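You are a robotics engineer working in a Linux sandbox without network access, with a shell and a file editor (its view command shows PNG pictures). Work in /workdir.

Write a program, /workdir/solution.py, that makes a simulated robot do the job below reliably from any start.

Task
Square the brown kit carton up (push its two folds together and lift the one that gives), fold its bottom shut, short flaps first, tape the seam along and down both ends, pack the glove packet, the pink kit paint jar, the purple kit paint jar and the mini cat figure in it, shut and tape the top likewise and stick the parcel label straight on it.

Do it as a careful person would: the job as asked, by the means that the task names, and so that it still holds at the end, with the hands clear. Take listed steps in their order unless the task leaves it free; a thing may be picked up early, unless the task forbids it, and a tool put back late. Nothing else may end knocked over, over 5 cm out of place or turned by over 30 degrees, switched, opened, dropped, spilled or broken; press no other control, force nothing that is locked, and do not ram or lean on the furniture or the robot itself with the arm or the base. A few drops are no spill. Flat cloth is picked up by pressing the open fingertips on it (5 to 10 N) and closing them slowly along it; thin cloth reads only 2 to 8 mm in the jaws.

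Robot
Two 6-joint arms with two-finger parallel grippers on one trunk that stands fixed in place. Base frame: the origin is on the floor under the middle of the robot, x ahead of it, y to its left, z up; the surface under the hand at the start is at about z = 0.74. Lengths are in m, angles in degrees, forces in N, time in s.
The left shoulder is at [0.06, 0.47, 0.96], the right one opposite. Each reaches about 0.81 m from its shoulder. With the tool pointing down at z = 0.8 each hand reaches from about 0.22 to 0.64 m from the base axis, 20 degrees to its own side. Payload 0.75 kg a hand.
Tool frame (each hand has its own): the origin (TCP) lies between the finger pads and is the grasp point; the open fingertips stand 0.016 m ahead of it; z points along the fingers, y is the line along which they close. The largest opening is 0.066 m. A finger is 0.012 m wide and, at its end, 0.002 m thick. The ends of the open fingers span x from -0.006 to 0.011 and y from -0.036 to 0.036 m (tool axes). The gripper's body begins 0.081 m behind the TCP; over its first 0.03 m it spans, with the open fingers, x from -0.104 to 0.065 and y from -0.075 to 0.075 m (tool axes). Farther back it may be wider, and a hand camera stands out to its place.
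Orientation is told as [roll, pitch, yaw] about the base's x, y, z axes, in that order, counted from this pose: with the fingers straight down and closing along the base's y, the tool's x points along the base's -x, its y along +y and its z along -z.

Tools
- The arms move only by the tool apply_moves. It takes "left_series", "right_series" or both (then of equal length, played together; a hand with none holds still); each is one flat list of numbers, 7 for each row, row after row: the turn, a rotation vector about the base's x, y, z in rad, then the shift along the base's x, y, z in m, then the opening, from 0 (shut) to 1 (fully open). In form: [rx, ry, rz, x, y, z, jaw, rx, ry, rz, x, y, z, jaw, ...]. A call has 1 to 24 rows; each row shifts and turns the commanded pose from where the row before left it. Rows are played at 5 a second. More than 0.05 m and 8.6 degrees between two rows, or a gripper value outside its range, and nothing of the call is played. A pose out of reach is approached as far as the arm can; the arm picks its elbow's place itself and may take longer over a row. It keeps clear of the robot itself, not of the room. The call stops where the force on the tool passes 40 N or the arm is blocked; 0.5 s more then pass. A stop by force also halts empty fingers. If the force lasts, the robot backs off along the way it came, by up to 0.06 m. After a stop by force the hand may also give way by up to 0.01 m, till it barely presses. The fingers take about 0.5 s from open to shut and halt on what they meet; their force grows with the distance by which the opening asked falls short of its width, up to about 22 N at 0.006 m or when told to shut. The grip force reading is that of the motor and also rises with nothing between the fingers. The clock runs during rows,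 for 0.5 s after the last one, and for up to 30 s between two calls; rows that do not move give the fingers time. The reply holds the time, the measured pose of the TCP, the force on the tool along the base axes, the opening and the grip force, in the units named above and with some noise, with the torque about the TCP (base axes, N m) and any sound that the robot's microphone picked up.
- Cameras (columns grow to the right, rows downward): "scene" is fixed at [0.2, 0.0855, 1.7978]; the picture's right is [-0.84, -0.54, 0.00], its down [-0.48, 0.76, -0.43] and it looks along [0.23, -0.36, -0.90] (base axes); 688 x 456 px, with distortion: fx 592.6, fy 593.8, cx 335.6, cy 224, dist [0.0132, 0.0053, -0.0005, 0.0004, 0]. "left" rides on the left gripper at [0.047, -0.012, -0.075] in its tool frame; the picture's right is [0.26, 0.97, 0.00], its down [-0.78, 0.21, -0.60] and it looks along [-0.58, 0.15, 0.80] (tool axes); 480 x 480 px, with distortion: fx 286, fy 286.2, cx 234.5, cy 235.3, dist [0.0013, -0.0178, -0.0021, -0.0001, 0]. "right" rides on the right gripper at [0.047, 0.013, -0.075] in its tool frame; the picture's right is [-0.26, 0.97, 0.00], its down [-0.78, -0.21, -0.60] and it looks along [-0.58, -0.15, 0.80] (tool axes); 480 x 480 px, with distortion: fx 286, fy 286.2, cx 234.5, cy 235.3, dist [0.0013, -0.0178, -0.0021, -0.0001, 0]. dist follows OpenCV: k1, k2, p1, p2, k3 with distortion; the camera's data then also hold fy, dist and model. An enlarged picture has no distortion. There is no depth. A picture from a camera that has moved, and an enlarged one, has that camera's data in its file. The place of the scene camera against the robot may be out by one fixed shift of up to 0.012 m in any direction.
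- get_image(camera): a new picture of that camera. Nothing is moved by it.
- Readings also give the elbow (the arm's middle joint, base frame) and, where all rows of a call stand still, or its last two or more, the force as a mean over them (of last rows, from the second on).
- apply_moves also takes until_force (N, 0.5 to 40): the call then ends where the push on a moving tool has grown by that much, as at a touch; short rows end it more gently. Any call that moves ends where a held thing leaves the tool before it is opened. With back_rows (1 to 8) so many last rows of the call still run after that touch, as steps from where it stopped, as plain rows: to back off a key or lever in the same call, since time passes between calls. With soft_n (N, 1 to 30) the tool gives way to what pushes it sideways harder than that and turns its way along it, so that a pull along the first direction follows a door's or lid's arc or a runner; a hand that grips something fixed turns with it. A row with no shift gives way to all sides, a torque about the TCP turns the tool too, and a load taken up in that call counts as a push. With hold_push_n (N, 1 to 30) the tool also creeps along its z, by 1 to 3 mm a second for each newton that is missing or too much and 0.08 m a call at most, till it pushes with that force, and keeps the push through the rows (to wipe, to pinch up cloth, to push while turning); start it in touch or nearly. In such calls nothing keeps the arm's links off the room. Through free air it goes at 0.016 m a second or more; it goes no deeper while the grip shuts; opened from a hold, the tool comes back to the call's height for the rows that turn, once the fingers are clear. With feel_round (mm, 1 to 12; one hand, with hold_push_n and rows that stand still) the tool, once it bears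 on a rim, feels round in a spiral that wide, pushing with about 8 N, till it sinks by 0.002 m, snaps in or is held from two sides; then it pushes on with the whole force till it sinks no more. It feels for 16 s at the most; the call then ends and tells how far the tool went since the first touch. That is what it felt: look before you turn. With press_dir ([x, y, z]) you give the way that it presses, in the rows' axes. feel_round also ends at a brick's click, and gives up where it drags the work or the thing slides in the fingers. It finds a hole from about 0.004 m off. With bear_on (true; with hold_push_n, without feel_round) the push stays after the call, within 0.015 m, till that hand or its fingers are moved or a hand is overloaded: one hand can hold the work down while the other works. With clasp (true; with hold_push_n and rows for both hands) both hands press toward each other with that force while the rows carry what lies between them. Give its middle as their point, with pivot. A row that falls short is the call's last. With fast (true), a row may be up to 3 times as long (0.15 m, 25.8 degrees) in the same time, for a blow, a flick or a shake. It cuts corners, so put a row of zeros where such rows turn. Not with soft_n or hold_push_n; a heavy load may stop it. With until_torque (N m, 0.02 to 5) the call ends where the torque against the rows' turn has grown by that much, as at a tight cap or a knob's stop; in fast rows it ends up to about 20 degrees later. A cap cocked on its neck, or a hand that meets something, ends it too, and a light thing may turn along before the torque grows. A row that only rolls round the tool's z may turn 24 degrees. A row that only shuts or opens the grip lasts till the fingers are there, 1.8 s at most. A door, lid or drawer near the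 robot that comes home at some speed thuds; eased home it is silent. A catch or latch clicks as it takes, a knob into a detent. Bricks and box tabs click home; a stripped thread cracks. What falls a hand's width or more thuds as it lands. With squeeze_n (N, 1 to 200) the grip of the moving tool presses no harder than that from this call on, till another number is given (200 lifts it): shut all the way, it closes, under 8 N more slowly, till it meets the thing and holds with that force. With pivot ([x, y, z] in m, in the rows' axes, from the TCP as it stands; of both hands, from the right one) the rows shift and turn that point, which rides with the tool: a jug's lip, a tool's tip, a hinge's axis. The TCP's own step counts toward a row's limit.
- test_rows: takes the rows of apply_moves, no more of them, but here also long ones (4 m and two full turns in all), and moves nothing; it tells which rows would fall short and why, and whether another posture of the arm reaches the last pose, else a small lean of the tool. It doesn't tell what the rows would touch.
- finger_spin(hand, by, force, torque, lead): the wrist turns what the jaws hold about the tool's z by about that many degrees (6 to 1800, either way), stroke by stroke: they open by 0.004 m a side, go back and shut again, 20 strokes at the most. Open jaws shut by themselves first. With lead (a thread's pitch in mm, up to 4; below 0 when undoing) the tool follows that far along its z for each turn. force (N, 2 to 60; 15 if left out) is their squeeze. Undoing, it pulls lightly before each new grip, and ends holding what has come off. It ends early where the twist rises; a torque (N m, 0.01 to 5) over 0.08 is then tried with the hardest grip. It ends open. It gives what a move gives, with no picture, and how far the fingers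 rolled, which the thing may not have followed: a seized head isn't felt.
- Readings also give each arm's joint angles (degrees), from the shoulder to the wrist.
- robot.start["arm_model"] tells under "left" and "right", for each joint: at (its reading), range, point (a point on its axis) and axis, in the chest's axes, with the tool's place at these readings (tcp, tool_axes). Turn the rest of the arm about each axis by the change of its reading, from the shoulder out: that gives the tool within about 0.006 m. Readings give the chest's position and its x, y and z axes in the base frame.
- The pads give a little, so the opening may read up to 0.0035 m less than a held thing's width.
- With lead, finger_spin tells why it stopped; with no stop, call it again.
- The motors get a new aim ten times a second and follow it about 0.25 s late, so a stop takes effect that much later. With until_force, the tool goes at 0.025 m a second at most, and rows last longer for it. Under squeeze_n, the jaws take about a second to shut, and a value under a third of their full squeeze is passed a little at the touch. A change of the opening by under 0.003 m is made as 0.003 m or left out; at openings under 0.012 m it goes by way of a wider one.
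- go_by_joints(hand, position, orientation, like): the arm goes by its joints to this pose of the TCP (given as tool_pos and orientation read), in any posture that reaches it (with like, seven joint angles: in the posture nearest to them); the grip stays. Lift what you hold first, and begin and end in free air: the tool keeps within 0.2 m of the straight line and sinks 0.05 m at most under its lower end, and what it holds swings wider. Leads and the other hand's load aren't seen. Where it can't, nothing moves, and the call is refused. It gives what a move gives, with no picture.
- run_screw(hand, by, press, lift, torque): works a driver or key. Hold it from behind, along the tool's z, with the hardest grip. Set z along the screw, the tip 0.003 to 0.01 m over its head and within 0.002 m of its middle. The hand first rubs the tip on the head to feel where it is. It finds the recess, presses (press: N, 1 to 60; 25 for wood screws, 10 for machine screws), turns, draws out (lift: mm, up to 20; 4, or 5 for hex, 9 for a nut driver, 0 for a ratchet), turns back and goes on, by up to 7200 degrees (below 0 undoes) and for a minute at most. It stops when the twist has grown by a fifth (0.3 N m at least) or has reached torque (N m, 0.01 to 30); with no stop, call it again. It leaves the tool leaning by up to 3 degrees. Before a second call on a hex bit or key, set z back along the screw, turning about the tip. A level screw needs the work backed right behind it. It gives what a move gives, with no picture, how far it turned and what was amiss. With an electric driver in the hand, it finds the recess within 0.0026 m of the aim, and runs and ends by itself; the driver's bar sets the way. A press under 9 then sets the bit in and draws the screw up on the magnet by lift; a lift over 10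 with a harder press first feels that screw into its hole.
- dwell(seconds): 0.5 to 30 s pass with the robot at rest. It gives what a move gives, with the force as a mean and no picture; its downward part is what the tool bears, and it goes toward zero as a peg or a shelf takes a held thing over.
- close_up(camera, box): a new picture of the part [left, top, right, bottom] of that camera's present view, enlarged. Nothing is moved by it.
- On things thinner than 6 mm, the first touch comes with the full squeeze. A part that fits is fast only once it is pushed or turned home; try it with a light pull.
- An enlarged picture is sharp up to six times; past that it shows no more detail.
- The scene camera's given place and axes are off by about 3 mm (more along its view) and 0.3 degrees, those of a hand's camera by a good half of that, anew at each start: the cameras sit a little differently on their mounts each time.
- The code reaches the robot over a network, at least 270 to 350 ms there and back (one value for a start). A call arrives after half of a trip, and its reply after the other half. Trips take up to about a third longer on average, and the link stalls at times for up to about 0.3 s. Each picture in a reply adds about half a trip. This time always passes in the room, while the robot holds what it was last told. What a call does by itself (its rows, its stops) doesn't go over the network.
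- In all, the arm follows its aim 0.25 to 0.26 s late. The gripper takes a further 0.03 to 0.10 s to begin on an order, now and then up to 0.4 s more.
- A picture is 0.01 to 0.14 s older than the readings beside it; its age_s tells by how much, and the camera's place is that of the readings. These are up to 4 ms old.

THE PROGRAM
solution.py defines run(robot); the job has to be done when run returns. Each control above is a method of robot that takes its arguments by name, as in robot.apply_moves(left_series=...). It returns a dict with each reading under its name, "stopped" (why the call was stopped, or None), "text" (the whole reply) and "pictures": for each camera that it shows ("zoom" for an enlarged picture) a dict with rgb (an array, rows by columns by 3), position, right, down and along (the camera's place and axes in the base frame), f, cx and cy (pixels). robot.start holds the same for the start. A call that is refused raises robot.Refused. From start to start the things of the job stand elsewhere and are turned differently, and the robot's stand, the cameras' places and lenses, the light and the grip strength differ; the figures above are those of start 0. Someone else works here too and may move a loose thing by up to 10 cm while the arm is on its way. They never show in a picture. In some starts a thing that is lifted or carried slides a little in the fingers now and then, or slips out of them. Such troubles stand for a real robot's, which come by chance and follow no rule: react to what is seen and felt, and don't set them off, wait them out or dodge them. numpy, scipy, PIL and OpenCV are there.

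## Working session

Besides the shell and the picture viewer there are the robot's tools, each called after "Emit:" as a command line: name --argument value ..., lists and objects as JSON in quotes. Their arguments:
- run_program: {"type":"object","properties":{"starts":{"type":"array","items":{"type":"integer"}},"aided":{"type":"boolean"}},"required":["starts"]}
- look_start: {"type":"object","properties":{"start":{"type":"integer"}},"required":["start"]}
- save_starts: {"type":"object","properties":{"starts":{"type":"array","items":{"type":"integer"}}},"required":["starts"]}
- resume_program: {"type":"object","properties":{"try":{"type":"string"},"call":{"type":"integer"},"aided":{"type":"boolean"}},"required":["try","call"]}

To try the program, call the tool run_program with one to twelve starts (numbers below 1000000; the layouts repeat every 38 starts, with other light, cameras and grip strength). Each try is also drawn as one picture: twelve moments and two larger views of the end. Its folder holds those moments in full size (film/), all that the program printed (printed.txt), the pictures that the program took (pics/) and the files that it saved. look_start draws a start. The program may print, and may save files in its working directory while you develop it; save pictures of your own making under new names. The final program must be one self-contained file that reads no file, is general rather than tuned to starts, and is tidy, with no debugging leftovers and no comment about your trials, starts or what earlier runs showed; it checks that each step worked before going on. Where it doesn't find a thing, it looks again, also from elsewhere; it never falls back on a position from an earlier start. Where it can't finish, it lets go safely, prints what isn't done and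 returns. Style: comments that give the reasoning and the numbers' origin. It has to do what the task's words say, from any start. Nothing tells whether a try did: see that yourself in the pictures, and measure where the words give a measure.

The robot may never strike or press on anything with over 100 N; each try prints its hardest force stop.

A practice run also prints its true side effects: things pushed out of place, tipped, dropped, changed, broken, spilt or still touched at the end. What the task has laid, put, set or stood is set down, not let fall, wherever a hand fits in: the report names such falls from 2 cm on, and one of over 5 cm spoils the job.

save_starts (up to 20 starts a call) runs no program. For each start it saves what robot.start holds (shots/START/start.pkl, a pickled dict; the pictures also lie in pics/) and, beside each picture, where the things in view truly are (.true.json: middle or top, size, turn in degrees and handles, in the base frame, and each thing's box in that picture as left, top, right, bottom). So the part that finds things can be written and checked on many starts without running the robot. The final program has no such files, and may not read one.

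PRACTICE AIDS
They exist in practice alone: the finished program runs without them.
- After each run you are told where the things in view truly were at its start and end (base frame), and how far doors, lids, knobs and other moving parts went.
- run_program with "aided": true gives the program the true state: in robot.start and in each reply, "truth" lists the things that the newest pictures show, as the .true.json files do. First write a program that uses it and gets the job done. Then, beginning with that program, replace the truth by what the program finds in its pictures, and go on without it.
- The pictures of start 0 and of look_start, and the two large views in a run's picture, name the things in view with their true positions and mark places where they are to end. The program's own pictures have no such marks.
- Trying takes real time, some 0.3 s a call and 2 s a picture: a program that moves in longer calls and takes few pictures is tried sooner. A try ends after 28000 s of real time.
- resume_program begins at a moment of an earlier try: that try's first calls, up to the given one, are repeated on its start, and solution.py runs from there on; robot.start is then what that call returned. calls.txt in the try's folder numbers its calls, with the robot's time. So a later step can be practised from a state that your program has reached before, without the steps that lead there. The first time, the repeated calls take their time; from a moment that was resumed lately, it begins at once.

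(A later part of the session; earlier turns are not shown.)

```bash
cd /workdir; cat src/i_tape.py src/h_pack.py
```

```text
# ---------------------------------------------------------------- taping
# The gun's frame lies in the middle of its roll: x points to its head, and z is up as it lies
# on the table. Its measures are from close-ups. The fingers lean by 45 degrees, so that a
# longer part of their pads bears on the handle and the gun doesn't droop. The hand's camera is
# toward the roll: that way the wrist can turn the gun from one end of the carton to the other.

ROLLER, ROLLER_RADIUS, HANDLE = vec(0.105, -0.06, 0), 0.012, 0.022
GUN_HOLD = tool((-0.083, -0.0245, -0.01), X - Z, -Y)
RING = np.array([[cos(a), sin(a), 0] for a in range(0, 360, 12)])
GUN_POINTS = np.vstack([ring + z * Z for z in (-0.029, 0, 0.029) for ring in (0.054 * RING, ROLLER + 0.012 * RING[::3])]
                       + [np.linspace((-0.06, y, z), (-0.187, y, z), 10) for y in (-0.035, -0.012) for z in (-0.015, 0.015)]
                       + [np.linspace((0.04, -0.01, z), (0.094, -0.033, z), 5) for z in (-0.029, 0.029)])
# The faces that the tape runs over: where the roller's axle is at the end's upper edge or the
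# seam's middle, the way along the face, and its outward normal.
END = -(LENGTH / 2 + BOARD + ROLLER_RADIUS) * X, Z, -X
SEAM = (BOARD + ROLLER_RADIUS) * Z, X, Z
# The loose tape between the roll and the roller, 48 mm wide, and the table on either side of it.
LOOSE_TAPE = [('orange', weight, np.vstack([np.linspace((0.07, -0.003, z), (0.11, -0.048, z), 15) for z in np.r_[zs, -zs]]))
              for weight, zs in ((1, np.arange(0.001, 0.024, 0.002)), (-1, np.arange(0.025, 0.04, 0.002)))]
UPRIGHT_GUN = 80  # at this slope the fingers are right over the roller


class Taper(Packer):
    gun_home = None  # where the gun has to go back to, while it is away from there

    def take_gun(self):
        if GUN not in self.places:  # it has slipped out of the fingers
            self.places[GUN] = self.gun_lost
            self.find_again(GUN)
        for _ in range(4):
            self.travel('right', shifted(self.places[GUN] @ GUN_HOLD, 0.07 * Z), self.around([GUN]), 0.05)
            self.settle('right')
            if self.check_place('right', GUN) is None:
                continue
            T = self.places[GUN] @ GUN_HOLD
            self.move({'right': shifted(T, 0.05 * Z)})
            self.settle('right')
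            if self.descend('right', T):
                self.grip('right', 0.028, rest=1)
                self.grip('right', 0, rest=3, squeeze_n=200)
                if self.shift('right', 0.08 * Z) and abs(self.right.width - HANDLE) < 0.004:
                    place, self.hold = self.places.pop(GUN), turned(GUN_HOLD, Y, -3)
                    self.gun_home = place if self.gun_home is None else self.gun_home
                    self.right.load = at(inv(GUN_HOLD), GUN_POINTS)
                    return
                self.move({'right': T}, speed=0.05)
            self.grip('right', 0.05, rest=2)
            self.move({'right': shifted(T, 0.08 * Z)})
        raise Trouble('the tape gun cannot be picked up')

    def sight_gun(self):
        """The gun droops in the jaws by 1 to 6 degrees as it is lifted, and each degree takes its
        roller 3 mm aside. Held at the far end, it mostly shows that to the scene camera."""
        view = self.look_down(at(self.right.tcp @ inv(self.hold), ROLLER), 0.12)
        holds = [turned(GUN_HOLD, Y, droop) for droop in np.arange(-20, 10, 0.25)]
        scores = [likeness([view], LOOSE_TAPE, self.right.tcp @ inv(hold))[0] for hold in holds]
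        if max(scores) > 0.35:
            self.hold = holds[np.argmax(scores)]
            self.right.load = at(inv(self.hold), GUN_POINTS)
        return max(scores)

    def check_gun(self):
        if self.right.width < 0.015:
            self.right.load = np.zeros((0, 3))
            place = self.right.tcp @ inv(self.hold)
            self.gun_lost = standing(*place[:2, 3], self.gun_home[2, 3], heading(place[:3, 0]))
            raise Trouble('the tape gun has slipped out of the fingers')

    def return_gun(self):
        T = self.gun_home @ self.hold
        self.travel('right', shifted(T, 0.07 * Z), self.around())
        self.check_gun()
        self.settle('right')
        self.move({'right': shifted(T, -0.002 * Z)}, speed=0.04)
        self.grip('right', 0.05, rest=2)
        self.right.load = np.zeros((0, 3))
        self.places[GUN], self.gun_home = self.gun_home, None
        self.shift('right', 0.07 * Z)

    def withdraw(self):
        if len(self.right.load) and self.gun_home is not None:
            self.move({'right': shifted(self.right.tcp, 0.06 * Z)}, speed=0.06)
            self.let_go('left')
            self.go_home('left')
            self.return_gun()
        super().withdraw()

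    def hold_seam(self):
        """Presses both long flaps shut near their near end, with one finger on each."""
        box, axes = self.box, self.box.frame[:3, :3]

        def tips(angle):
            return box.on_flap('left', angle, 0.058, -0.06), box.on_flap('right', angle, 0.058, 0.06)

        def place(lean, sign, angle, rise=0.0):
            return fingers(np.mean(tips(angle), 0) + rise * Z, -axes @ (Z + X * tan(lean)), sign * axes @ Y)

        way = self.best('left', lambda *way: [place(*way, 50, 0.03), place(*way, 90)],
                        product((30, 40, 46), (1, -1)), self.around(SIDES), 0.05)
        self.travel('left', place(*way, 50, 0.03), self.around(), 0.064)
        self.settle('left')
        for angle, rise in ((53, 0), (65, 0), (78, 0), (90, 0), (90, -0.015)):
            self.move({'left': place(*way, angle, rise)}, speed=0.05, jaws={'left': norm(np.subtract(*tips(angle))) - 0.002})
        box.flaps.update(left=90, right=90)

    def gun_on(self, face, along, slope, off=0.0):
        """The tool's pose with the roller that far along a face and off it; slope is the angle by
        which the handle rises from the direction of the near end."""
        origin, way, out = face
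        handle = X * cos(slope) + Z * sin(slope)
        R = np.column_stack([-handle, np.cross(handle, Y), Y])
        return self.box.frame @ pose(origin + way * along + out * off - R @ ROLLER, R) @ self.hold

    def roll(self, face, along, slope, off):
        """Goes there, makes up for the lag along the face and gives the sounds that were heard."""
        T = self.gun_on(face, along, slope, off)
        self.move({'right': shifted(T, self.extra)}, speed=0.06)
        self.check_gun()
        self.short = at(T @ inv(self.hold), ROLLER) - at(self.right.tcp @ inv(self.hold), ROLLER)
        out = self.box.frame[:3, :3] @ face[2]
        self.extra = self.extra + 0.6 * (self.short - out * (out @ self.short) * (off < 0.01))
        self.extra *= min(1, 0.015 / max(norm(self.extra), 1e-9))
        sounds, self.heard = self.heard, []
        return sounds

    def tape_up(self, slope):
        """Tapes up the end, which takes three rips, and round its edge. The gun yields downward
        under the push, by about as much as it is pressed, so the stroke may have to go on high."""
        for press in (0.018, 0.023, 0.028):
            rips = 0
            self.roll(END, -0.052, slope, 0.015)
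            for along in np.arange(-0.052, press + 0.01, 0.007):
                for sound in self.roll(END, along, slope, -press):
                    rips = rips + 1 if sound == 'rip' else 0
                if rips >= 3:
                    self.roll(END, along + 0.02, slope, -press)
                    self.roll(END, along + 0.048, slope, -0.008)
                    return
            self.roll(END, 0.045, slope, 0.02)
        raise Trouble('the tape does not stick to the end of the carton')

    def tape_seam(self, start, end):
        """Rolls along with the hand held 10 mm off its aim, which is 5 to 15 N. Where the tape snaps
        or stays silent, it goes back and presses harder; such a patch has a snap of its own."""
        for patch, bearing in enumerate((0.01, 0.012, 0.014)):
            good, press = start, bearing - 0.002
            for along in np.r_[start, np.linspace(start, end, int((end - start) / 0.009) + 2)]:
                sounds = self.roll(SEAM, along, UPRIGHT_GUN, -press)
                press = np.clip(press + 0.7 * (bearing + self.short[2]), bearing - 0.005, bearing + 0.006)
                if along > good + 0.04 or 'snap' in sounds and not (patch and along < start + 0.01):
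                    break
                good = along if sounds else good
            else:
                return
            start = max(good - 0.035, -0.108)
            self.shift('right', 0.028 * Z)
            self.roll(SEAM, start, UPRIGHT_GUN, 0.012)
        raise Trouble('the tape does not stick to the seam')

    def tape(self):
        """Lays one strip up the far end and along the seam. Its way is checked by ear: it rips once
        for each 2 cm that stick, and snaps where it starts anew after a gap."""
        def room(slope):
            path = [self.gun_on(END, along, slope) for along in (0.02, -0.055)]
            return self.rate('right', [path], self.things(), self.right.width, [self.homes['left']], 0.012)[0]

        # The flatter the gun points at the wall, the less the push turns it in the jaws.
        slope, self.extra = max((142, 135, 128, 121), key=room), np.zeros(3)
        self.travel('right', self.gun_on(END, -0.052, slope, 0.025), self.around())
        self.check_gun()
        self.settle('right')
        self.sight_gun()
        self.hold_seam()
        self.heard = []
        self.tape_up(slope)
        self.roll(SEAM, -0.1, 110, 0.025)
        self.roll(SEAM, -0.099, UPRIGHT_GUN, 0.012)
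        self.tape_seam(-0.099, -0.01)
        # The tape and the roller now hold the flaps, and the left hand can give up the seam.
        self.back_off('left', by=0.05)
        self.go_home('left')
        self.tape_seam(-0.01, 0.1)
        self.shift('right', 0.045 * Z)  # the blade cuts the tape as the gun leaves

    def seam_taped(self):
        """On the tape the board looks lighter or redder than beside it, by 0.07 or more in all; a
        seam that has sprung open looks darker."""
        def band(*ys):
            points = [[(x, sign * y, BOARD) for x in np.linspace(-0.1, 0.08, 90)] for y in ys for sign in (1, -1)]
            colours, seen = self.overview.look_up(self.overview.colours, at(self.box.frame, np.array(points)))
            return colours[..., :2].sum(-1).reshape(4, 9, 10).mean((0, 2)), seen.reshape(4, 9, 10).min((0, 2)) > 0.5

        (on, seen), (beside, seen_too) = band(0.013, 0.017), band(0.032, 0.036)
        steps = (on - beside)[seen & seen_too]
        if (steps < -0.08).sum() > len(steps) / 2:
            self.box.flaps.update(left=53, right=53)
        return (steps > 0.03).all()
# ---------------------------------------------------------------- packing
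# The short flaps sweep through both ends of the carton when they are pressed in. Only the flat
# packet may lie there; the jars and the cat stand in a row across the middle. The packet goes
# in tilted by 15 degrees, which keeps the hand's rail off the short flap above it.

FLOOR = -HEIGHT - 0.0005  # in the middle; the short flaps raise it by a board at the ends
PLACES = {
    PACKET: [pose((0.046 * end, y, FLOOR + BOARD + 0.0195), rot(Y, -15 * end) @ rot(Z, 90))
             for end in (-1, 1) for y in (0.012, -0.012)],
    PINK: [pose((0, 0.047, FLOOR + 0.025), rot(Z, yaw)) for yaw in (90, 70, 110)],
    PURPLE: [pose((0, -0.047, FLOOR + 0.025), rot(Z, yaw)) for yaw in (90, 70, 110)],
    CAT: [pose((0, 0, FLOOR + 0.0385))]}
# How far over its middle each is held, and the squeeze in N; the packet is of thin card.
HOLDS = {PACKET: (0.013, 7), PINK: (0.019, 14), PURPLE: (0.019, 14), CAT: (0.0275, 10)}
PARKED = 0.17  # the work on the carton stays to the right of this y


class Packer(Folder):
    def plan_carry(self, side, name, goals, exact):
        """The tool's poses at both ends and the goal, for the best way to bring a thing to one of
        these goals; None if there is none. Only the packet has to be gripped in one direction."""
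        frame, size, boxes = self.places[name], SIZES[name], self.around([name])
        yaws = (0, 180) if name == PACKET or name == CAT and exact else range(0, 360, 20)
        picks = [frame @ pose(R=rot(Z, yaw)) for yaw in yaws]
        puts = [goal @ pose(R=rot(Z, yaw)) for goal in goals for yaw in ((0, 180) if exact else range(0, 360, 30))]
        plans = []
        for lean in (0, 8, -8, 16, -16, 24, -24) + (34, -34, 44, -44) * (not exact):
            hold = tool((HOLDS[name][0] + 1e-4 * abs(lean)) * Z, rot(Y, lean) @ -Z, Y)
            rate = lambda frames, rise, width: self.rate(side, [[shifted(K @ hold, rise * Z), K @ hold] for K in frames], boxes, width)
            room, pick = rate(picks, 0.07, OPENING if len(yaws) > 2 else min(size[1] + 0.018, OPENING))
            if room > 0.003:
                room_there, put = rate(puts, 0.1, size[1] + 0.008)
                if room_there > 0.003:
                    goal = puts[put] @ inv(picks[pick]) @ frame
                    plans.append((min(room, room_there, 0.0095) - 1e-4 * abs(lean), picks[pick] @ hold, puts[put] @ hold, goal))
                    if min(room, room_there) >= 0.0095:
                        break
        return max(plans, key=lambda plan: plan[0])[1:] if plans else None

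    def descend(self, side, T, speed=0.08):
        """Goes straight to T from a settled pose, and tells whether nothing was in the way."""
        free = self.move({side: T}, speed=speed) and norm(self.arms[side].lag) < 0.009
        if free:
            self.settle(side, tries=2)
        return free

    def pick(self, side, name, T):
        """Takes a thing with the tool at T, as corrected by a last look, and tells whether it has it."""
        arm, size = self.arms[side], SIZES[name]
        self.travel(side, shifted(T, 0.07 * Z), self.around(), OPENING if size[1] > 0.04 else 0.056)
        self.settle(side)
        correction = self.check_place(side, name)
        if correction is None:
            return False
        T = correction @ T
        self.move({side: shifted(T, 0.045 * Z)})
        self.settle(side)
        if self.descend(side, T):
            self.grip(side, 0, rest=3, squeeze_n=HOLDS[name][1])
            if abs(arm.width - size[1]) < 0.011 and self.shift(side, 0.07 * Z) and arm.width > 0.02:
                arm.load = at(inv(T) @ self.places.pop(name), box_points(size))
                return True
        self.release(side, OPENING)
        return False

    def release(self, side, width):
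        """The fingers open wide only when they are over the neighbours, before the hand goes up."""
        arm = self.arms[side]
        arm.load = np.zeros((0, 3))
        self.grip(side, min(arm.width + 0.011, width), rest=2)
        self.shift(side, 0.007 * Z)
        self.grip(side, width)
        self.shift(side, 0.11 * Z if arm.goal[2, 3] < 0.83 else 0.03 * Z)

    def carry(self, side, name, plan):
        """Tries to bring a thing to its goal, and tells whether it was set down there."""
        arm, (pick, put, goal) = self.arms[side], plan
        if not self.pick(side, name, pick):
            return False
        held = self.travel(side, shifted(put, (0.115 if self.boxed(goal) else 0.06) * Z), self.around())
        if held:
            self.settle(side)
            held = self.descend(side, shifted(put, 0.01 * Z))
            held = held and self.move({side: shifted(put, -0.001 * Z)}, speed=0.03)
        held = held and arm.width > 0.02
        self.places[name] = standing(*(goal if held else arm.tcp)[:2, 3], TABLE + SIZES[name][2] / 2,
                                     heading(goal[:3, 0]) * (name in (PACKET, CAT)))
        self.release(side, min(max(arm.width, 0.03) + 0.02, OPENING))
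        if not held:
            self.find_again(name)
        return held

    def boxed(self, frame):
        return isinstance(self.box, Box) and (np.abs(at(inv(self.box.frame), frame[:3, 3]))[:2] < (LENGTH / 2, WIDTH / 2)).all()

    def plan_parking(self, side, name):
        """A way to a spot that lies on the table and leaves a finger's room round the thing: on the
        left, or for the right hand in the middle, from where the left one takes it on."""
        xs = np.arange(0.28, 0.61, 0.012)
        xs, ys = (xs, np.arange(0.45, PARKED + 0.005, -0.012)) if side == 'left' else (xs[:9:2], np.arange(0.04, -0.09, -0.02))
        others, reach = self.around([name]), max(SIZES[name][:2]) / 2
        spots = [pose((x, y, TABLE + SIZES[name][2] / 2)) for y in ys for x in xs
                 if min(x - self.front, self.left_edge - y) > reach + 0.014
                 and gap(vec(x, y, TABLE + 0.005)[None], others) > reach + 0.028]
        return self.plan_carry(side, name, spots[:5], False)

    def clear_table(self):
        """Parks the things to pack on the left, out of the carton's way."""
        for _ in range(16):
            names = sorted((name for name in HOLDS if self.places[name][1, 3] < PARKED), key=lambda name: -self.places[name][1, 3])
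            plans = ((side, name, self.plan_parking(side, name)) for side in HANDS for name in (names if side == 'left' else names[::-1]))
            side, name, plan = next((choice for choice in plans if choice[2]), (None,) * 3)
            if not names:
                return
            if plan is None:
                break
            self.carry(side, name, plan)
            if side == 'right' or self.places[name][1, 3] < PARKED:
                self.go_home(side)
        raise Trouble('the table cannot be cleared for the carton')

    def pack(self):
        for name, places in PLACES.items():
            for _ in range(6):
                # What can't be gripped as it has to go in is first put where it can.
                plan = (self.plan_carry('left', name, [self.box.frame @ place for place in places], True)
                        or self.plan_parking('left', name))
                if plan is None:
                    raise Trouble(f'the {name} cannot be put in')
                self.carry('left', name, plan)
                if self.boxed(self.places[name]):
                    break
            else:
                raise Trouble(f'the {name} does not stay in the fingers')
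            del self.places[name]
```

```bash
cd /workdir; cat src/j_open.py src/x_dev.py; cat /tmp/p11.py; cat dev/plan.py
```

```text
# ---------------------------------------------------------------- squaring the carton up
# Pushed from both folds the flat carton only tilts, so its lower layer is held down. The long flap
# below juts out 3.5 mm beyond the short one above, and the left fingertip presses on that ledge.
# The right hand pushes the other fold toward the first and lifts it. The creases spring back by
# over 50 degrees, so it goes on to where they end, at 135 degrees.

LEDGE = vec(0.12, -FLAT_HALF + 0.0015, BOARD)
SWING = (8, 16, 25, 35, 46, 58, 72, 86, 100, 112, 122, 130, 138)
FLAT_POINTS = np.vstack([border(0, FLAT_LENGTH, -FLAT_HALF, FLAT_HALF, 0.01, -0.001, 0.012), rectangle(0, FLAT_LENGTH, -0.1, 0.1, 0.01, 0.06)])
FLAT_MIDDLE = vec(FLAT_LENGTH / 2, 0, 0)
FLAT_SPOTS = {'left': vec(0.02, -0.105, 0.008), 'right': vec(0.2, 0, FLAT_TOP)}
# The space that the flaps sweep, from 65 mm up and less the 8 mm that a hand is asked to keep.
SWEPT = pose((0.13, 0, 0.115)), (0.48, 2 * FLAT_HALF - 0.016, 0.1)
# The hand goes 25 mm lower than it is checked at, so the arms' platform is taken that much higher.
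PLATFORM = shifted(FURNITURE[1][0], 0.025 * Z), FURNITURE[1][1]


class Opener(Taper):
    def on_ledge(self, frame, lean, aside, sign, out=0.0, rise=0.0):
        """The left tool, leaning away from the upper layer, with its leading corner on the ledge."""
        way = rot(Z, -aside)
        corner = LEDGE + vec(0, -out, rise) + way @ vec(0.005 * np.sign(aside), 0.002 * cos(lean), 0.002 * sin(lean))
        return frame @ fingers(corner, way @ Y * sin(lean) - Z * cos(lean), sign * Z)

    def under_wall(self, tube, lean, aside, sign, angle, radius=0.125, along=-0.07, rise=0.0):
        """The open right tool with its lower fingertip under the wall at the fold that gives. It is
        nearly in line with the ledge, so that its push doesn't turn the carton."""
        z = tube.frame[:3, :3] @ rot(Z, aside) @ (-X * sin(lean) - Z * cos(lean))
        T = fingers(tube.on_wall(angle, radius, along) + rise * Z, z, sign * Z)
        return shifted(T, sign * T[:3, 1] * (OPENING / 2 + 0.002))

    def plan_opening(self, tube):
        """The room left by the best way for both hands, and the ways."""
        boxes, frame = self.things(), tube.frame
        pins = list(product((44, 40), (20, 0, 30, 40), (1, -1)))
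        paths = [[self.on_ledge(frame, *way, out, 0.016) for out in (0, 0.024)] for way in pins]
        room, pin = self.rate('left', paths, boxes + [(frame @ SWEPT[0], SWEPT[1]), PLATFORM], enough=0.015)
        lifts = list(product((44, 36), (0, 15, -15), (1, -1)))
        paths = [[self.under_wall(tube, *way, angle) for angle in (138, 90, 45)] + [self.under_wall(tube, *way, 0, 0.172, -0.1, 0.02)]
                 for way in lifts]
        more, lift = self.rate('right', paths, boxes + [PLATFORM], OPENING, enough=0.015) if room > 0 else (-1, None)
        # Close to its shoulder the right arm is too stiff to feel for the table.
        more = min(more, (norm((at(frame, (FLAT_LENGTH + 0.025, -0.1, 0)) - SHOULDER['right'])[:2]) - 0.2) / 3)
        return (min(room, more), pins[pin], lifts[lift]) if more > 0 else (-1, None, None)

    def swing_room(self, frame):
        """The room for the carton to swing over, and for the right fingertip on the table."""
        swept = np.vstack([FLAT_POINTS] + [np.linspace((-k, -FLAT_HALF, k), (-k, FLAT_HALF, k), 14) for k in (0.04, 0.075, 0.11)])
        return min(gap(at(frame, swept), self.things()) + 0.002, at(frame, (FLAT_LENGTH + 0.022, -0.1, 0))[0] - self.front)

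    def opening_place(self):
        """The place with the most room for all that, and among equals the one with the least turn."""
        places, now = [], heading(self.box.frame[:3, 0])
        for x, y, yaw in product(np.arange(0.29, 0.385, 0.013), np.arange(-0.19, -0.07, 0.015), (now, *range(-115, -69, 7))):
            frame = standing(x, y, TABLE, yaw) @ pose(-LEDGE * vec(1, 1, 0))
            effort = 1e-4 * abs(yaw - now) + 0.002 * (yaw != now) + 0.04 * abs(y + 0.12)
            places.append((min(self.swing_room(frame), 0.025) - effort, frame))
        best = (-1, None)
        for score, frame in sorted(places, key=lambda place: -place[0]):
            if score > best[0]:
                best = max(best, (score + 2 * (self.plan_opening(Tube(frame))[0] - 0.015), frame), key=lambda place: place[0])
        if best[1] is None:
            raise Trouble('there is no room to open the carton')
        return best[1]

    def bring_flat(self, goal):
        """One fingertip can only shift the flat carton. It is turned by two, at a place where the
        left hand reaches it."""
        start, things = self.box.frame, self.things()
        unturned = shifted(start, at(goal, FLAT_MIDDLE) - at(start, FLAT_MIDDLE))

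        def merit(turning):
            stations = [start, *turning, goal]
            points = np.vstack([at(between(A, B, k / 5), FLAT_POINTS) for A, B in zip(stations, stations[1:]) for k in range(1, 6)])
            reach = max(norm((at(K, FLAT_SPOTS['left']) - SHOULDER['left'])[:2]) for K in turning)
            room = min(gap(points, things), points[:, 0].min() - self.front + 0.08, 0.02)  # it may overhang a little
            way = sum(norm((B - A)[:3, 3]) + 0.2 * (A is not B) for A, B in zip(stations, stations[1:]))
            return room - 3 * max(reach - 0.615, 0) - 0.01 * way

        def pull(goal):
            # From a spot ahead of its middle, the carton trails straight behind.
            ahead = unit(at(inv(start) @ goal, FLAT_MIDDLE) - FLAT_MIDDLE + 1e-9) * vec(0.03, 0.045, 0)
            self.slide({'right': FLAT_MIDDLE + ahead + FLAT_TOP * Z}, goal, rise)

        rise, self.box.angle = WIDTH * sin(self.box.angle - 2), 2  # the fingers press it flat again
        if abs(wrap(heading(goal[:3, 0]) - heading(start[:3, 0]))) < 1:
            return pull(goal)
        offsets = [vec(x, y, 0) for x, y in product(np.arange(-0.15, 0.151, 0.025), repeat=2)]
        first, second = max(((A, B) for offset in offsets for A in (start, shifted(unturned, offset))
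                             for B in (goal, shifted(goal, offset))), key=merit)
        if first is not start:
            return pull(first)
        self.slide(FLAT_SPOTS, second, rise)

    def feel_table(self, side, T, width):
        """By how much higher than at T the fingertip meets the table; it ends 8 mm above it."""
        self.travel(side, shifted(T, 0.035 * Z), self.around(), width)
        self.move({side: shifted(T, 0.006 * Z)})
        self.settle(side)
        error = self.lower([side], 4, 0.035) - T[2, 3]
        self.move({side: shifted(T, (error + 0.008) * Z)})
        return error

    def pin_ledge(self, way, height):
        """Comes in at that height over the lower flap till the upper one stops it, and presses down
        there. Gives how far over the ledge the fingertip then stands: it is 3.5 mm lower on the
        table and 7.5 mm higher on the upper flap."""
        frame = self.box.frame
        error = self.feel_table('left', self.on_ledge(frame, *way, 0.024, -BOARD), 0)
        place = lambda out, rise: self.on_ledge(frame, *way, out, rise + error)
        self.trace({'left': [place(out, height) for out in (0.02, 0.017, 0.014, 0.011, 0.008, 0.005, 0.001, -0.004, -0.008)]}, 0.012)
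        self.shift('left', -Z * (height + 0.017), speed=0.03)
        _, pushed, miss = (self.left.tcp - place(0, 0))[:3, 3] @ frame[:3, :3]
        self.box.frame = frame @ pose(max(pushed - 0.003, 0) * Y)
        # It takes about 5 N to keep the carton from sliding away from the other hand.
        self.shift('left', -Z * np.clip(0.014 - self.left.lag[2], 0, 0.01), speed=0.03)
        return miss

    def lift_fold(self, way):
        """The fingertip doesn't fit under the fold at first and only takes it by its edge, from
        which it would slip later on. So it lifts twice, the second time from farther beneath."""
        error = self.feel_table('right', self.under_wall(self.box, *way, 0, 0.175, -0.1), OPENING)
        place = lambda angle, radius, along, rise=0.0: self.under_wall(self.box, *way, angle, radius, along, rise + error)
        self.trace({'right': [place(0, radius, -0.1, 0.003) for radius in (0.172, 0.167, 0.162)]}, 0.012)
        extra = (self.right.goal - place(0, 0.162, -0.1, 0.003))[:3, 3]
        path = [place(0, 0.142, -0.1, 0.003)] + [place(angle, 0.139, -0.1) for angle in (4, 10, 20, 32, 45)]
        if not self.move({'right': [shifted(T, extra) for T in path]}, speed=0.04, rest=12):
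            return
        self.move({'right': [place(angle, 0.15, -0.1) for angle in (32, 20, 8)] + [place(6, 0.16, -0.07)]}, speed=0.06)
        self.trace({'right': [place(angle, 0.125, -0.07) for angle in SWING]}, most=0.008)
        self.call('dwell', seconds=4)
        self.box.angle = 88
        self.move({'right': [place(angle, 0.125, -0.07) for angle in (122, 105, 88, 72, 60)]}, speed=0.07)

    def opening_room(self, frame):
        return min(self.plan_opening(Tube(frame))[0], self.swing_room(frame), 0.012)

    def square_up(self):
        height, goal, slides = 0.0025, None, 0

        def step():
            nonlocal height, goal, slides
            room = self.opening_room(self.box.frame)
            if room < 0.012:
                goal = self.opening_place() if goal is None else goal
                # The longer it takes to get the carton there, the less room will do.
                if room < max(self.opening_room(goal) - 0.002 - 0.001 * slides, 0.001):
                    slides += 1
                    return self.bring_flat(goal)
            _, pin, lift = self.plan_opening(self.box)
            miss = self.pin_ledge(pin, height)
            if -0.002 < miss < 0.003:
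                self.lift_fold(lift)
                self.back_off('right')
            else:
                height = np.clip(height - 0.0015 * np.sign(miss), -0.001, 0.006)
            self.back_off('left', by=0.06)

        self.insist(step, lambda: self.box.angle > 70, 'the carton does not open', 18)

    def stand_up(self, goal):
        """Takes the upper bottom flap and stands the carton on its top flaps. The hand holds on."""
        tube, self.box = self.box, self.box.as_box()
        centre = pose(-HEIGHT / 2 * Z)
        raised = [pose((*K[:2, 3], 0.93), K[:3, :3]) for K in (self.box.frame @ centre, goal @ centre)]
        stations = [between(*raised, k / 4) @ inv(centre) for k in range(5)] + [shifted(goal, 0.012 * Z)]
        try:
            self.pinch('right', 'left', stations, (-24, -30))
        except Trouble:
            self.box = tube
            raise
        self.drag(['right'], stations)
        self.lower(['right'])
        self.box.frame = goal


import pickle,warnings,base64,itertools,zlib,sys,traceback
TOPCLASS=[c for c in list(globals().values()) if isinstance(c,type) and issubclass(c,Body)][-1]
warnings.simplefilter('ignore')
V=vec; P=itertools.product
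def r3(v,n=3): return np.round(np.asarray(v,float),n).tolist() if n else np.round(v).astype(int).tolist()
def mm(v): return r3(np.asarray(v)*1e3,0)
def log(*a):
    with open('log.txt','a') as f: print(*a,file=f)
def freeze(o):
    n=type(o).__name__
    if n=='View': return ('@',n,dict(K=o.K,given=o.given,T=o.T,free=np.ones(o.free.shape,np.uint8),side=None))
    if n in ('Arm','Tube','Box'): return ('@',n,freeze(o.__dict__))
    return {k:freeze(v) for k,v in o.items()} if isinstance(o,dict) else o
def thaw(o):
    if isinstance(o,tuple) and len(o)==3 and isinstance(o[0],str) and o[0]=='@':
        n=object.__new__(globals()[o[1]]); n.__dict__.update(thaw(o[2])); return n
    return {k:thaw(v) for k,v in o.items()} if isinstance(o,dict) else o
def true_tube(T):
    """T: name -> truth entry. The flat frame (6 dof) and the angle."""
    g=lambda k:T.get('brown kit carton '+k); W=[g(w+' wall')['now'] if w!='back' else 180-g('back wall')['now'] for w in ('left','right','back') if g(w+' wall')]
    if not W: return None
    a=np.mean(W); u=V(cos(a),0,sin(a)); n=V(-sin(a),0,cos(a)); M={'front':V(0.11,0,BOARD),'back':V(0.11,0,BOARD)+0.15*u,'left':V(0,0,BOARD)+0.075*u,'right':V(0.22,0,BOARD)+0.075*u}
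    O={'back':Z,'left':n,'right':-n}; A=[];B=[]
    for w,p in M.items():
        h=0.051 if w in ('front','back') else 0.047
        for end,s in (('top',1),('bottom',-1)):
            t=g(f'{w} {end} flap')
            if t: A.append(p+s*h*Y); B.append(t['pivot'])
        t=g(w+' wall')
        if t: A.append(p+O[w]*BOARD/2); B.append(t['centre'])
    if 'brown kit carton' in T: A.append(M['front']-Z*BOARD/2); B.append(T['brown kit carton']['centre'])
    if len(A)<4: return None
    A,B=np.array(A),np.array(B); R=Rotation.align_vectors(B-B.mean(0),A-A.mean(0))[0].as_matrix()
    return Tube(pose(B.mean(0)-R@A.mean(0),R),a)
def true_box(T,like,gauge):
    t=true_tube(T)
    if t is None: return None
    t.frame=gauge@t.frame
    if isinstance(like,Tube): return t
    b=t.as_box(); end='bottom'
    if b.frame[2,2]<0: b.frame=b.frame@pose((0,0,-HEIGHT),rot(Y,180)); b.skew=-b.skew; end='top'
    if b.frame[:3,0]@like.frame[:3,0]<0: b.frame=b.frame@pose(R=rot(Z,180))
    b.flaps=dict(like.flaps); b.seen=[]
    for w in ('front','back','left','right'):
        f=T.get(f'brown kit carton {w} {end} flap')
        if f: k=min(SIDES,key=lambda k:norm(b.hinge(k,0)[:3,3]-at(gauge,f['pivot']))); b.flaps[k]=f['now']; b.seen.append(k)
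    return b
def show(b):
    if b is None: return 'none'
    K=b.frame; s=f"{mm(K[:3,3])} h{heading(K[:3,0]):.1f}"+(f" tilt{np.degrees(np.arccos(min(K[2,2],1))):.0f}" if K[2,2]<0.9995 else '')
    return s+(f" a{b.angle:.1f}" if isinstance(b,Tube) else f" sk{b.skew:.1f} "+' '.join(f"{k[0]}{v:.0f}{'' if k in getattr(b,'seen',SIDES) else '?'}" for k,v in b.flaps.items()))
class Bot(TOPCLASS):
    cheat=False; verbose=False
    def __init__(s,robot,states=()):
        st=[x for x in states if abs(x['t']-robot.start['t'])<0.02] or ([min(states,key=lambda x:np.abs(x['arms']['left'][2]['q']-np.delete(robot.start['left_joint angles'],2)).sum())] if states and robot.start['t']>0 else [])
        if st:
            s.__dict__.update(thaw(st[0])); s.robot=robot; s.left,s.right=s.arms['left'],s.arms['right']; log('resumed',s.n); s.__dict__.setdefault('homes',{h:s.choose_home(h) for h in HANDS})
        else:
            s.n=0; s.t=0; s.truth={}; s.now={}; s.gauge=np.eye(4); s.done=[]; s.tag=''; TOPCLASS.__init__(s,robot); s.note(robot.start)
    def ck(s,name):
        pickle.dump(freeze({k:v for k,v in s.__dict__.items() if k not in ('robot','left','right','last','verbose','cheat','overview')}),open(f'ck_{name}.pkl','wb')); open('cks.txt','a').write(f'{name} {s.n} {s.t:.0f}\n')
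    def note(s,r):
        if r.get('truth') and r.get('pictures'):
            s.now={}
            for t in r['truth']: s.now[t['name']+('2' if t['name'] in s.now else '')]=t
            s.truth.update(s.now)
        elif r.get('truth'):
            s.now={}
            for t in r['truth']: s.now[t['name']+('2' if t['name'] in s.now else '')]=t
    def call(s,name,**k):
        r=TOPCLASS.call(s,name,**k); s.n+=1; s.t=r.get('t',s.t); s.note(r); s.last=r
        extra=[l for l in r['text'].split('\n') if l and not l.startswith(('left_','right_','chest','t:','taken')) and 'joints allow' not in l and 'of its own' not in l and 'so far' not in l and ('heard' not in l or 'thud' in l) and l!=r['stopped']]
        if extra or r['stopped']: log(s.n,'!!',re.sub(r'stopped in|: the force on the tool passed its limit|\(the readings.*stop\)|; the commanded pose.*|hand|, approached as far as the arm can','',f"{r['stopped'] or ''} {extra or ''}"),s.where())
        for c,p in (r.get('pictures') or {}).items():
            p=dict(p,rgb=cv2.imencode('.png',np.asarray(p['rgb'],np.uint8))[1])
            pickle.dump(dict(pic=p,cam=k.get('camera'),state=freeze({k:v for k,v in s.__dict__.items() if k in ('arms','box','places','gauge','front','left_edge','overhead_fix','mounts','mount_fix','homes')}),truth=r.get('truth'),tag=s.where()),open(f'shot_{s.n:04d}.pkl','wb'))
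        return r
    def where(s):
        return '>'.join(dict.fromkeys(f.name for f in traceback.extract_stack() if hasattr(TOPCLASS,f.name) and f.name not in ('call','play','move','swing','look','look_down','find_box','best')))
    def tb(s): return true_box(s.now,s.box,s.gauge)
    def say(s,tag='',hands=HANDS):
        log(s.n,tag,*[f"{h[0].upper()}{mm(s.arms[h].lag)}w{s.arms[h].width*1e3:.1f}" for h in hands],show(s.tb()))
    def rate(s,*a,**k): s.found=TOPCLASS.rate(s,*a,**k); return s.found
    def best(s,side,make,*a,**k):
        o=TOPCLASS.best(s,side,make,*a,**k); s.rate(side,[make(*o)],*a[1:4])
        if s.verbose==1 or s.found[0]<0.004: log(s.n,'best',s.where(),side,[r3(x,2) if np.ndim(x)<2 else '.' for x in o],mm(s.found[0]))
        return o
    def trace(s,*a,**k):
        s.tr=True; r=TOPCLASS.trace(s,*a,**k); s.tr=False; return r
    def move(s,*a,**k):
        r=TOPCLASS.move(s,*a,**k)
        print(s.n,s.where(),*[f"{h[0].upper()}{mm(s.arms[h].lag)}w{s.arms[h].width*1e3:.1f}" for h in HANDS],show(s.tb()) if s.box else '',file=open('moves.txt','a'))
        return r
    def survey(s):
        TOPCLASS.survey(s); s.call('get_image',camera='scene'); t=true_tube(s.now)
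        if t: s.gauge=s.box.frame@inv(standing(*t.frame[:2,3],TABLE,heading(t.frame[:3,0])))
        log('flat',show(s.box),'gauge',mm(at(s.gauge,(0.4,-0.1,TABLE))-V(0.4,-0.1,TABLE)),f'{heading(s.gauge[:3,0]):.1f} edges {s.front:.3f} {s.left_edge:.3f}',*[f'{n[:4]}{s.off(n)}' for n in s.places if n!=LEAFLET])
    def true_place(s,name,like=None):
        like=s.places[name] if like is None else like
        key={PACKET:'glove packet',CAT:'mini cat figure',FEEDER:'parcel label',GUN:'red tape gun'}.get(name,'jar')
        L=[s.gauge@pose(t['centre'],rot(Z,t['yaw']))@pose((0.0365,0.009,0) if name==GUN else (0,0,0)) for k,t in s.now.items() if key in k and 'centre' in t]
        return min(L,key=lambda K:norm((K-like)[:3,3])) if L else None
    def off(s,name):
        K=s.true_place(name)
        return '?' if K is None else mm((s.places[name]-K)[:2,3])+([] if 'jar' in name else [round(wrap(heading(s.places[name][:3,0])-heading(K[:3,0]),180))])
    def check_place(s,side,name):
        r=TOPCLASS.check_place(s,side,name); (r is None or s.verbose==1 or name in (GUN,FEEDER) and max(np.abs(s.off(name)) if s.off(name)!='?' else [0])>3) and log(s.n,'check',name[:4],None if r is None else 'ok',s.off(name)); return r
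    def find_again(s,name):
        TOPCLASS.find_again(s,name); log(s.n,'AGAIN',name,mm(s.places[name][:3,3]),s.off(name))
    def carry(s,side,name,plan):
        r=TOPCLASS.carry(s,side,name,plan); (not r or s.verbose==1) and log(s.n,'carry',side,name[:4],r,mm(plan[2][:3,3]),'lean',round(np.degrees(np.arccos(min(1,-plan[0][2,2]))))); return r
    def report(s,t): log(s.n,'RETRY',t,traceback.format_exc().count('') and '>'.join(f.name for f in traceback.extract_tb(sys.exc_info()[2])[1:]))
    def find_box(s,**k):
        K=s.box.frame; est=dict(getattr(s.box,'flaps',{}))
        try: TOPCLASS.find_box(s,**k)
        finally:
            t=s.tb(); b=s.box; e=''
            if t:
                m=FLAT_MIDDLE if isinstance(b,Tube) else 0*X; d=(at(b.frame,m)-at(t.frame,m))[:2]; h=wrap(heading(b.frame[:3,0])-heading(t.frame[:3,0]))
                if norm(d)>0.003 or abs(h)>1.2: e+=f' ERR{mm(d)},{h:.1f}'
                e+=''.join(f' {n[0]}~{b.flaps[n]:.0f}' for n in est if abs(b.flaps[n]-t.flaps[n])>5)+(f' a~{b.angle:.0f}' if not est and abs(b.angle-t.angle)>5 else '')
                d=(t.frame-K)[:2,3]; h=wrap(heading(t.frame[:3,0])-heading(K[:3,0]))
                if norm(d)>0.008 or abs(h)>3: e+=f' moved{mm(d)},{h:.0f}'
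            log(s.n,s.where().replace('>insist','').split('>')[-1][:9],re.sub(r', (7[34].|91.|84.)\]',']',show(t)+e).replace(', ',','))
    def unbend(s,st,fl,*a):
        t=s.tb(); TOPCLASS.unbend(s,st,fl,*a)
        if s.verbose==1: log(s.n,'unbend',*[f'{n} est {abs(s.box.flaps[n])*1.445+17:.0f} true {t.flaps[n] if t else 0:.0f}' for n in fl.values()])
    def pin_ledge(s,w,h): r=TOPCLASS.pin_ledge(s,w,h); log(s.n,'pin',*w,f'h{h*1e3:.1f} miss {r*1e3:.1f} e{s.err*1e3:.0f}',mm(s.left.lag)); return r
    def feel_table(s,*a): s.err=TOPCLASS.feel_table(s,*a); return s.err
    def true_gun(s):
        t=s.now.get('red tape gun'); N=s.right.tcp@inv(GUN_HOLD)
        if not t: return None
        c,h=at(s.gauge,t['centre']),at(s.gauge,t['handles'][0])
        f=lambda p:np.r_[(N[:3,:3]@spin(p)@V(-.0936,-.0176,0)-(h-c))*1e3,np.degrees(np.arccos((N[:3,:3]@spin(p))[2,2]))-t['tilt'],p*0.01]
        p=least_squares(f,np.ones(3)*.1).x; R=N[:3,:3]@spin(p); s.inhand=p
        return pose(c+R@V(.0365,.009,0),R)
    def gunsay(s,tag='',face=None,file='log.txt'):
        log=lambda *a:print(*a,file=open(file,'a'))
        G=s.true_gun(); b=s.tb()
        if G is None or b is None: return log(s.n,tag,'?')
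        N=s.right.tcp@inv(GUN_HOLD); p=at(inv(b.frame),at(G,ROLLER))
        if face: p=V((p-face[0])@face[1],p[1],(p-face[0])@face[2])
        log(s.n,tag,mm(p),'in hand',r3(s.inhand,0),mm(at(inv(N),at(G,ROLLER))-ROLLER),'box',mm(at(inv(s.box.frame),b.frame[:3,3])))
    def sight_gun(s):
        r=TOPCLASS.sight_gun(s); G=s.true_gun(); log(s.n,f'sight {r:.2f} droop {-np.degrees(turn_between(GUN_HOLD,s.hold))[1]:.1f}','' if G is None else f'true {s.inhand[1]:.1f}'); return r
    def roll(s,face,along,slope,off):
        r=TOPCLASS.roll(s,face,along,slope,off); k='F' if face is END else 'S'
        if isinstance(s.verbose,str) and k in s.verbose: s.gunsay(f'{k} {along*1e3:.0f} {off*1e3:.0f} {r or ""}',face)
        s.gunsay(f'{k} {along*1e3:.0f} {off*1e3:.0f} {r or ""}',face,'rolls.txt')
        s.tag+=(' '+k if off>0.01 and s.tag[-1:]!=k else '')+''.join(f" {'' if x=='rip' else x}{along*1e3:.0f}" for x in r)
        if r and off<0.01 and 'red tape gun' in s.now and s.tb(): G=s.true_gun(); s.lat=getattr(s,'lat',[])+[(at(inv(s.tb().frame),at(G,ROLLER))[1]*1e3,s.inhand[2])]
        return r
    def seam_taped(s): r=TOPCLASS.seam_taped(s); r or log(s.n,'NO TAPE SEEN'); return r
    def tape(s):
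        s.tag=''; s.lat=[]
        try: return TOPCLASS.tape(s)
        finally: log(s.n,'tape',re.sub(r'(?<=\d) (?=-?\d)',',',s.tag),*(['| lat,rot',r3(np.min(s.lat,0),0),r3(np.max(s.lat,0),0)] if s.lat else []))
    def pack(s): TOPCLASS.pack(s); s.go_home(*HANDS); s.look_down(s.box.frame[:3,3],0.15); s.inbox()
    def stick_label(s):
        TOPCLASS.stick_label(s); t=s.now.get('parcel label'); K=s.tb().frame; log(s.n,'LABEL',t and (mm(at(inv(K)@s.gauge,t['centre'])),round(wrap(t['yaw']+heading(s.gauge[:3,0])-heading(K[:3,0])+90,180)-90*0),t['tilt']))
    def seal_bottom(s): s.seal()
    def seal_top(s): s.seal()
    def inbox(s):
        log(s.n,'in box',[(k[:5],mm(at(inv(s.box.frame)@s.gauge,V(*t['centre']))),round(wrap(t['yaw']-heading(s.box.frame[:3,0]),180)),t['tilt']) for k,t in s.now.items() if ('jar' in k or 'cat' in k or 'glove' in k) and 'centre' in t])
    def steps(s,*names):
        for n in names:
            if n in s.done: continue
            try: getattr(s,n)()
            except Exception as e: log('TROUBLE' if isinstance(e,Trouble) else 'ERROR',n,repr(e),'>'.join(f'{f.name}' for f in traceback.extract_tb(e.__traceback__)[1:]),'' if isinstance(e,Trouble) else traceback.extract_tb(e.__traceback__)[-1].line); s.call('get_image',camera='scene'); return False
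            s.done.append(n); s.ck(n)
        return True
ALL='survey clear_table square_up shut_bottom seal_bottom swivel flip fill shut_top seal_top take_label stick_label'.split()
exec(open('/workdir/dev/plan.py').read())
def f(b):
    b.clear_table(); b.notes.clear()
    b.box=Box(standing(0.335,-0.07,UPSIDE_DOWN,95),2.6); b.box.flaps.update(near=98,far=98)
    for n in 'seal swivel flip fill shut_top seal take_label stick_label'.split():
        getattr(b,n)(); b.notes.append(n[:5]+':')
    b.notes=[n for n in b.notes if n[-1]==':' or ':' not in n and int(re.findall(r'-?\d+$',n)[0])<8]
each(f)
"""kinematic stand-in: Dry(start) has the true layout and perfect arms"""
exec(open('/workdir/dev/lib.py').read())
import sys,traceback,copy
DB=pickle.load(open('/workdir/dev/db.pkl','rb')); FRICTION[:]=0; SAG[:]=0
class Fake:
    class Refused(Exception): pass
    def __init__(s,start):
        s.start=pickle.load(open(f'/workdir/shots/{start}/start.pkl','rb')); s.rd=dict(s.start); s.n=s.rows=0; s.cmd={}; s.hold=0.002
        for h in HANDS: s.put(h,HOME[h]); s.start.update({k:v for k,v in s.rd.items() if k!='pictures'})
    def put(s,h,T):
        q=ik(h,T); s.cmd[h]=T
        if q is not None: s.rd[h+'_joint angles']=list(np.insert(q,2,0))
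        s.rd[h+'_tool_pos']=list(T[:3,3]); s.rd[h+'_orientation']=Rotation.from_matrix(T[:3,:3]@DOWN.T).as_euler('xyz',degrees=True)
    def reply(s): s.n+=1; return dict(s.rd,text='',stopped=None,pictures={})
    def apply_moves(s,left_series=None,right_series=None,**k):
        s.rows+=len(left_series or right_series)//7
        for h,r in (('left',left_series),('right',right_series)):
            if r:
                T=s.cmd[h]
                for row in np.reshape(r,(-1,7)): T=pose(T[:3,3]+row[3:6],Rotation.from_rotvec(row[:3]).as_matrix()@T[:3,:3])
                s.put(h,T); s.rd[h+'_grip_width']=max(row[6]*0.066,s.hold if 'squeeze_n' in k or s.rd[h+'_grip_width']==s.hold else 0)
        return s.reply()
    def __getattr__(s,n): return lambda **k:s.reply()
class Dry(TOPCLASS):
    def __init__(s,start):
        F=Fake(start); st=pickle.load(open(f'/workdir/shots/{start}/start.pkl','rb')); R=copy.copy(F.start)
        s.mk=None; F.start=st; TOPCLASS.__init__(s,F)
        for h in HANDS: s.arms[h].read(F.rd); s.arms[h].restart()
        d=DB[start]; s.places=dict(d['places']); s.box=Tube(d['flat']); s.front,s.left_edge=d['edges'] or (0.25,0.42)
        s.places.setdefault(LEAFLET,standing(0.68,-0.25,TABLE,0)); s.places.setdefault(GUN,standing(0.52,-0.64,0.769,5)); s.notes=[]; s.start=start
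    def ck(s,n): pass
    def lower(s,sides,*a,**k): return s.arms[list(sides)[0]].tcp[2,3]-0.006
    def pin_ledge(s,w,h): K=s.box.frame; TOPCLASS.pin_ledge(s,w,h); s.box.frame=K; return 0
    def roll(s,face,along,slope,off):
        TOPCLASS.roll(s,face,along,slope,off); return ['rip'] if off<0 else []
    def sight_gun(s): return 1
    def match(s,*a): return 0,None
    def look_down(s,*a): pass
    def seam_taped(s): return True
    def feel_table(s,*a): TOPCLASS.feel_table(s,*a); return 0
    def check_place(s,side,name): return np.eye(4)
    def report(s,t): raise
    def unbend(s,st,fl,*a):
        TOPCLASS.unbend(s,st,fl,*a)
    def check_pinch(s,side): pass
    def find_box(s,*a,**k): s.go_home(*HANDS); return True
    def find_again(s,name): raise Trouble('find again '+name)
    def rate(s,*a,**k): s.found=TOPCLASS.rate(s,*a,**k); return s.found
    def best(s,side,make,*a,**k):
        o=TOPCLASS.best(s,side,make,*a,**k); s.rate(side,[make(*o)],*a[1:4]); s.notes.append(f"{sys._getframe(1).f_code.co_name[:6]}.{side[0]}{s.found[0]*1e3:.0f}"); s.way=o; return o
    def pick(s,side,name,T):
        s.robot.hold=SIZES[name][1]; s.notes.append(f"{side[0]}:{name[:3]}{np.degrees(np.arccos(min(1,-T[2,2]))):.0f}"); return TOPCLASS.pick(s,side,name,T)
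    def take_gun(s): s.robot.hold=0.022; TOPCLASS.take_gun(s)
    def return_gun(s): TOPCLASS.return_gun(s); s.robot.hold=0.002
    def release(s,*a): s.robot.hold=0.002; return TOPCLASS.release(s,*a)
def each(f,starts=None):
    from multiprocessing import Pool
    global _f; _f=f
    with Pool(2) as p:
        for line in p.imap(_one,starts or [int(a) for a in sys.argv[1:]] or range(38)): print(line,flush=True)
def _one(start):
    b=Dry(start); t0=time.time()
    try: r=_f(b) or ''
    except Trouble as e: r=f'TROUBLE {e} in '+'>'.join(f.name for f in traceback.extract_tb(e.__traceback__)[2:])
    return f"{start} {' '.join(b.notes)} {r} [{b.robot.n} calls {b.robot.rows} rows {time.time()-t0:.0f}s]"
def why(b,side,path,boxes,width=0.0):
    arm=b.arms[side]; out=[]
    for T in path:
        q=arm.joints_for(T)
        if q is None: out.append('ik'); continue
        R=b.room(side,[],width); pts=at(T,R.points); g=[gap(pts,[x]) for x in boxes]; k=int(np.argmin(g))
        w=R.points[np.argmin([gap(p[None],[boxes[k]]) for p in pts])]
        out.append(f"s{slack(side,q)*1e3:.0f} a{R.clearance(q)*1e3:.0f} g{g[k]*1e3:.0f}#{k-len(boxes)}{mm(w)} q{r3(q,0)}")
    return '\n   '.join(out)
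```

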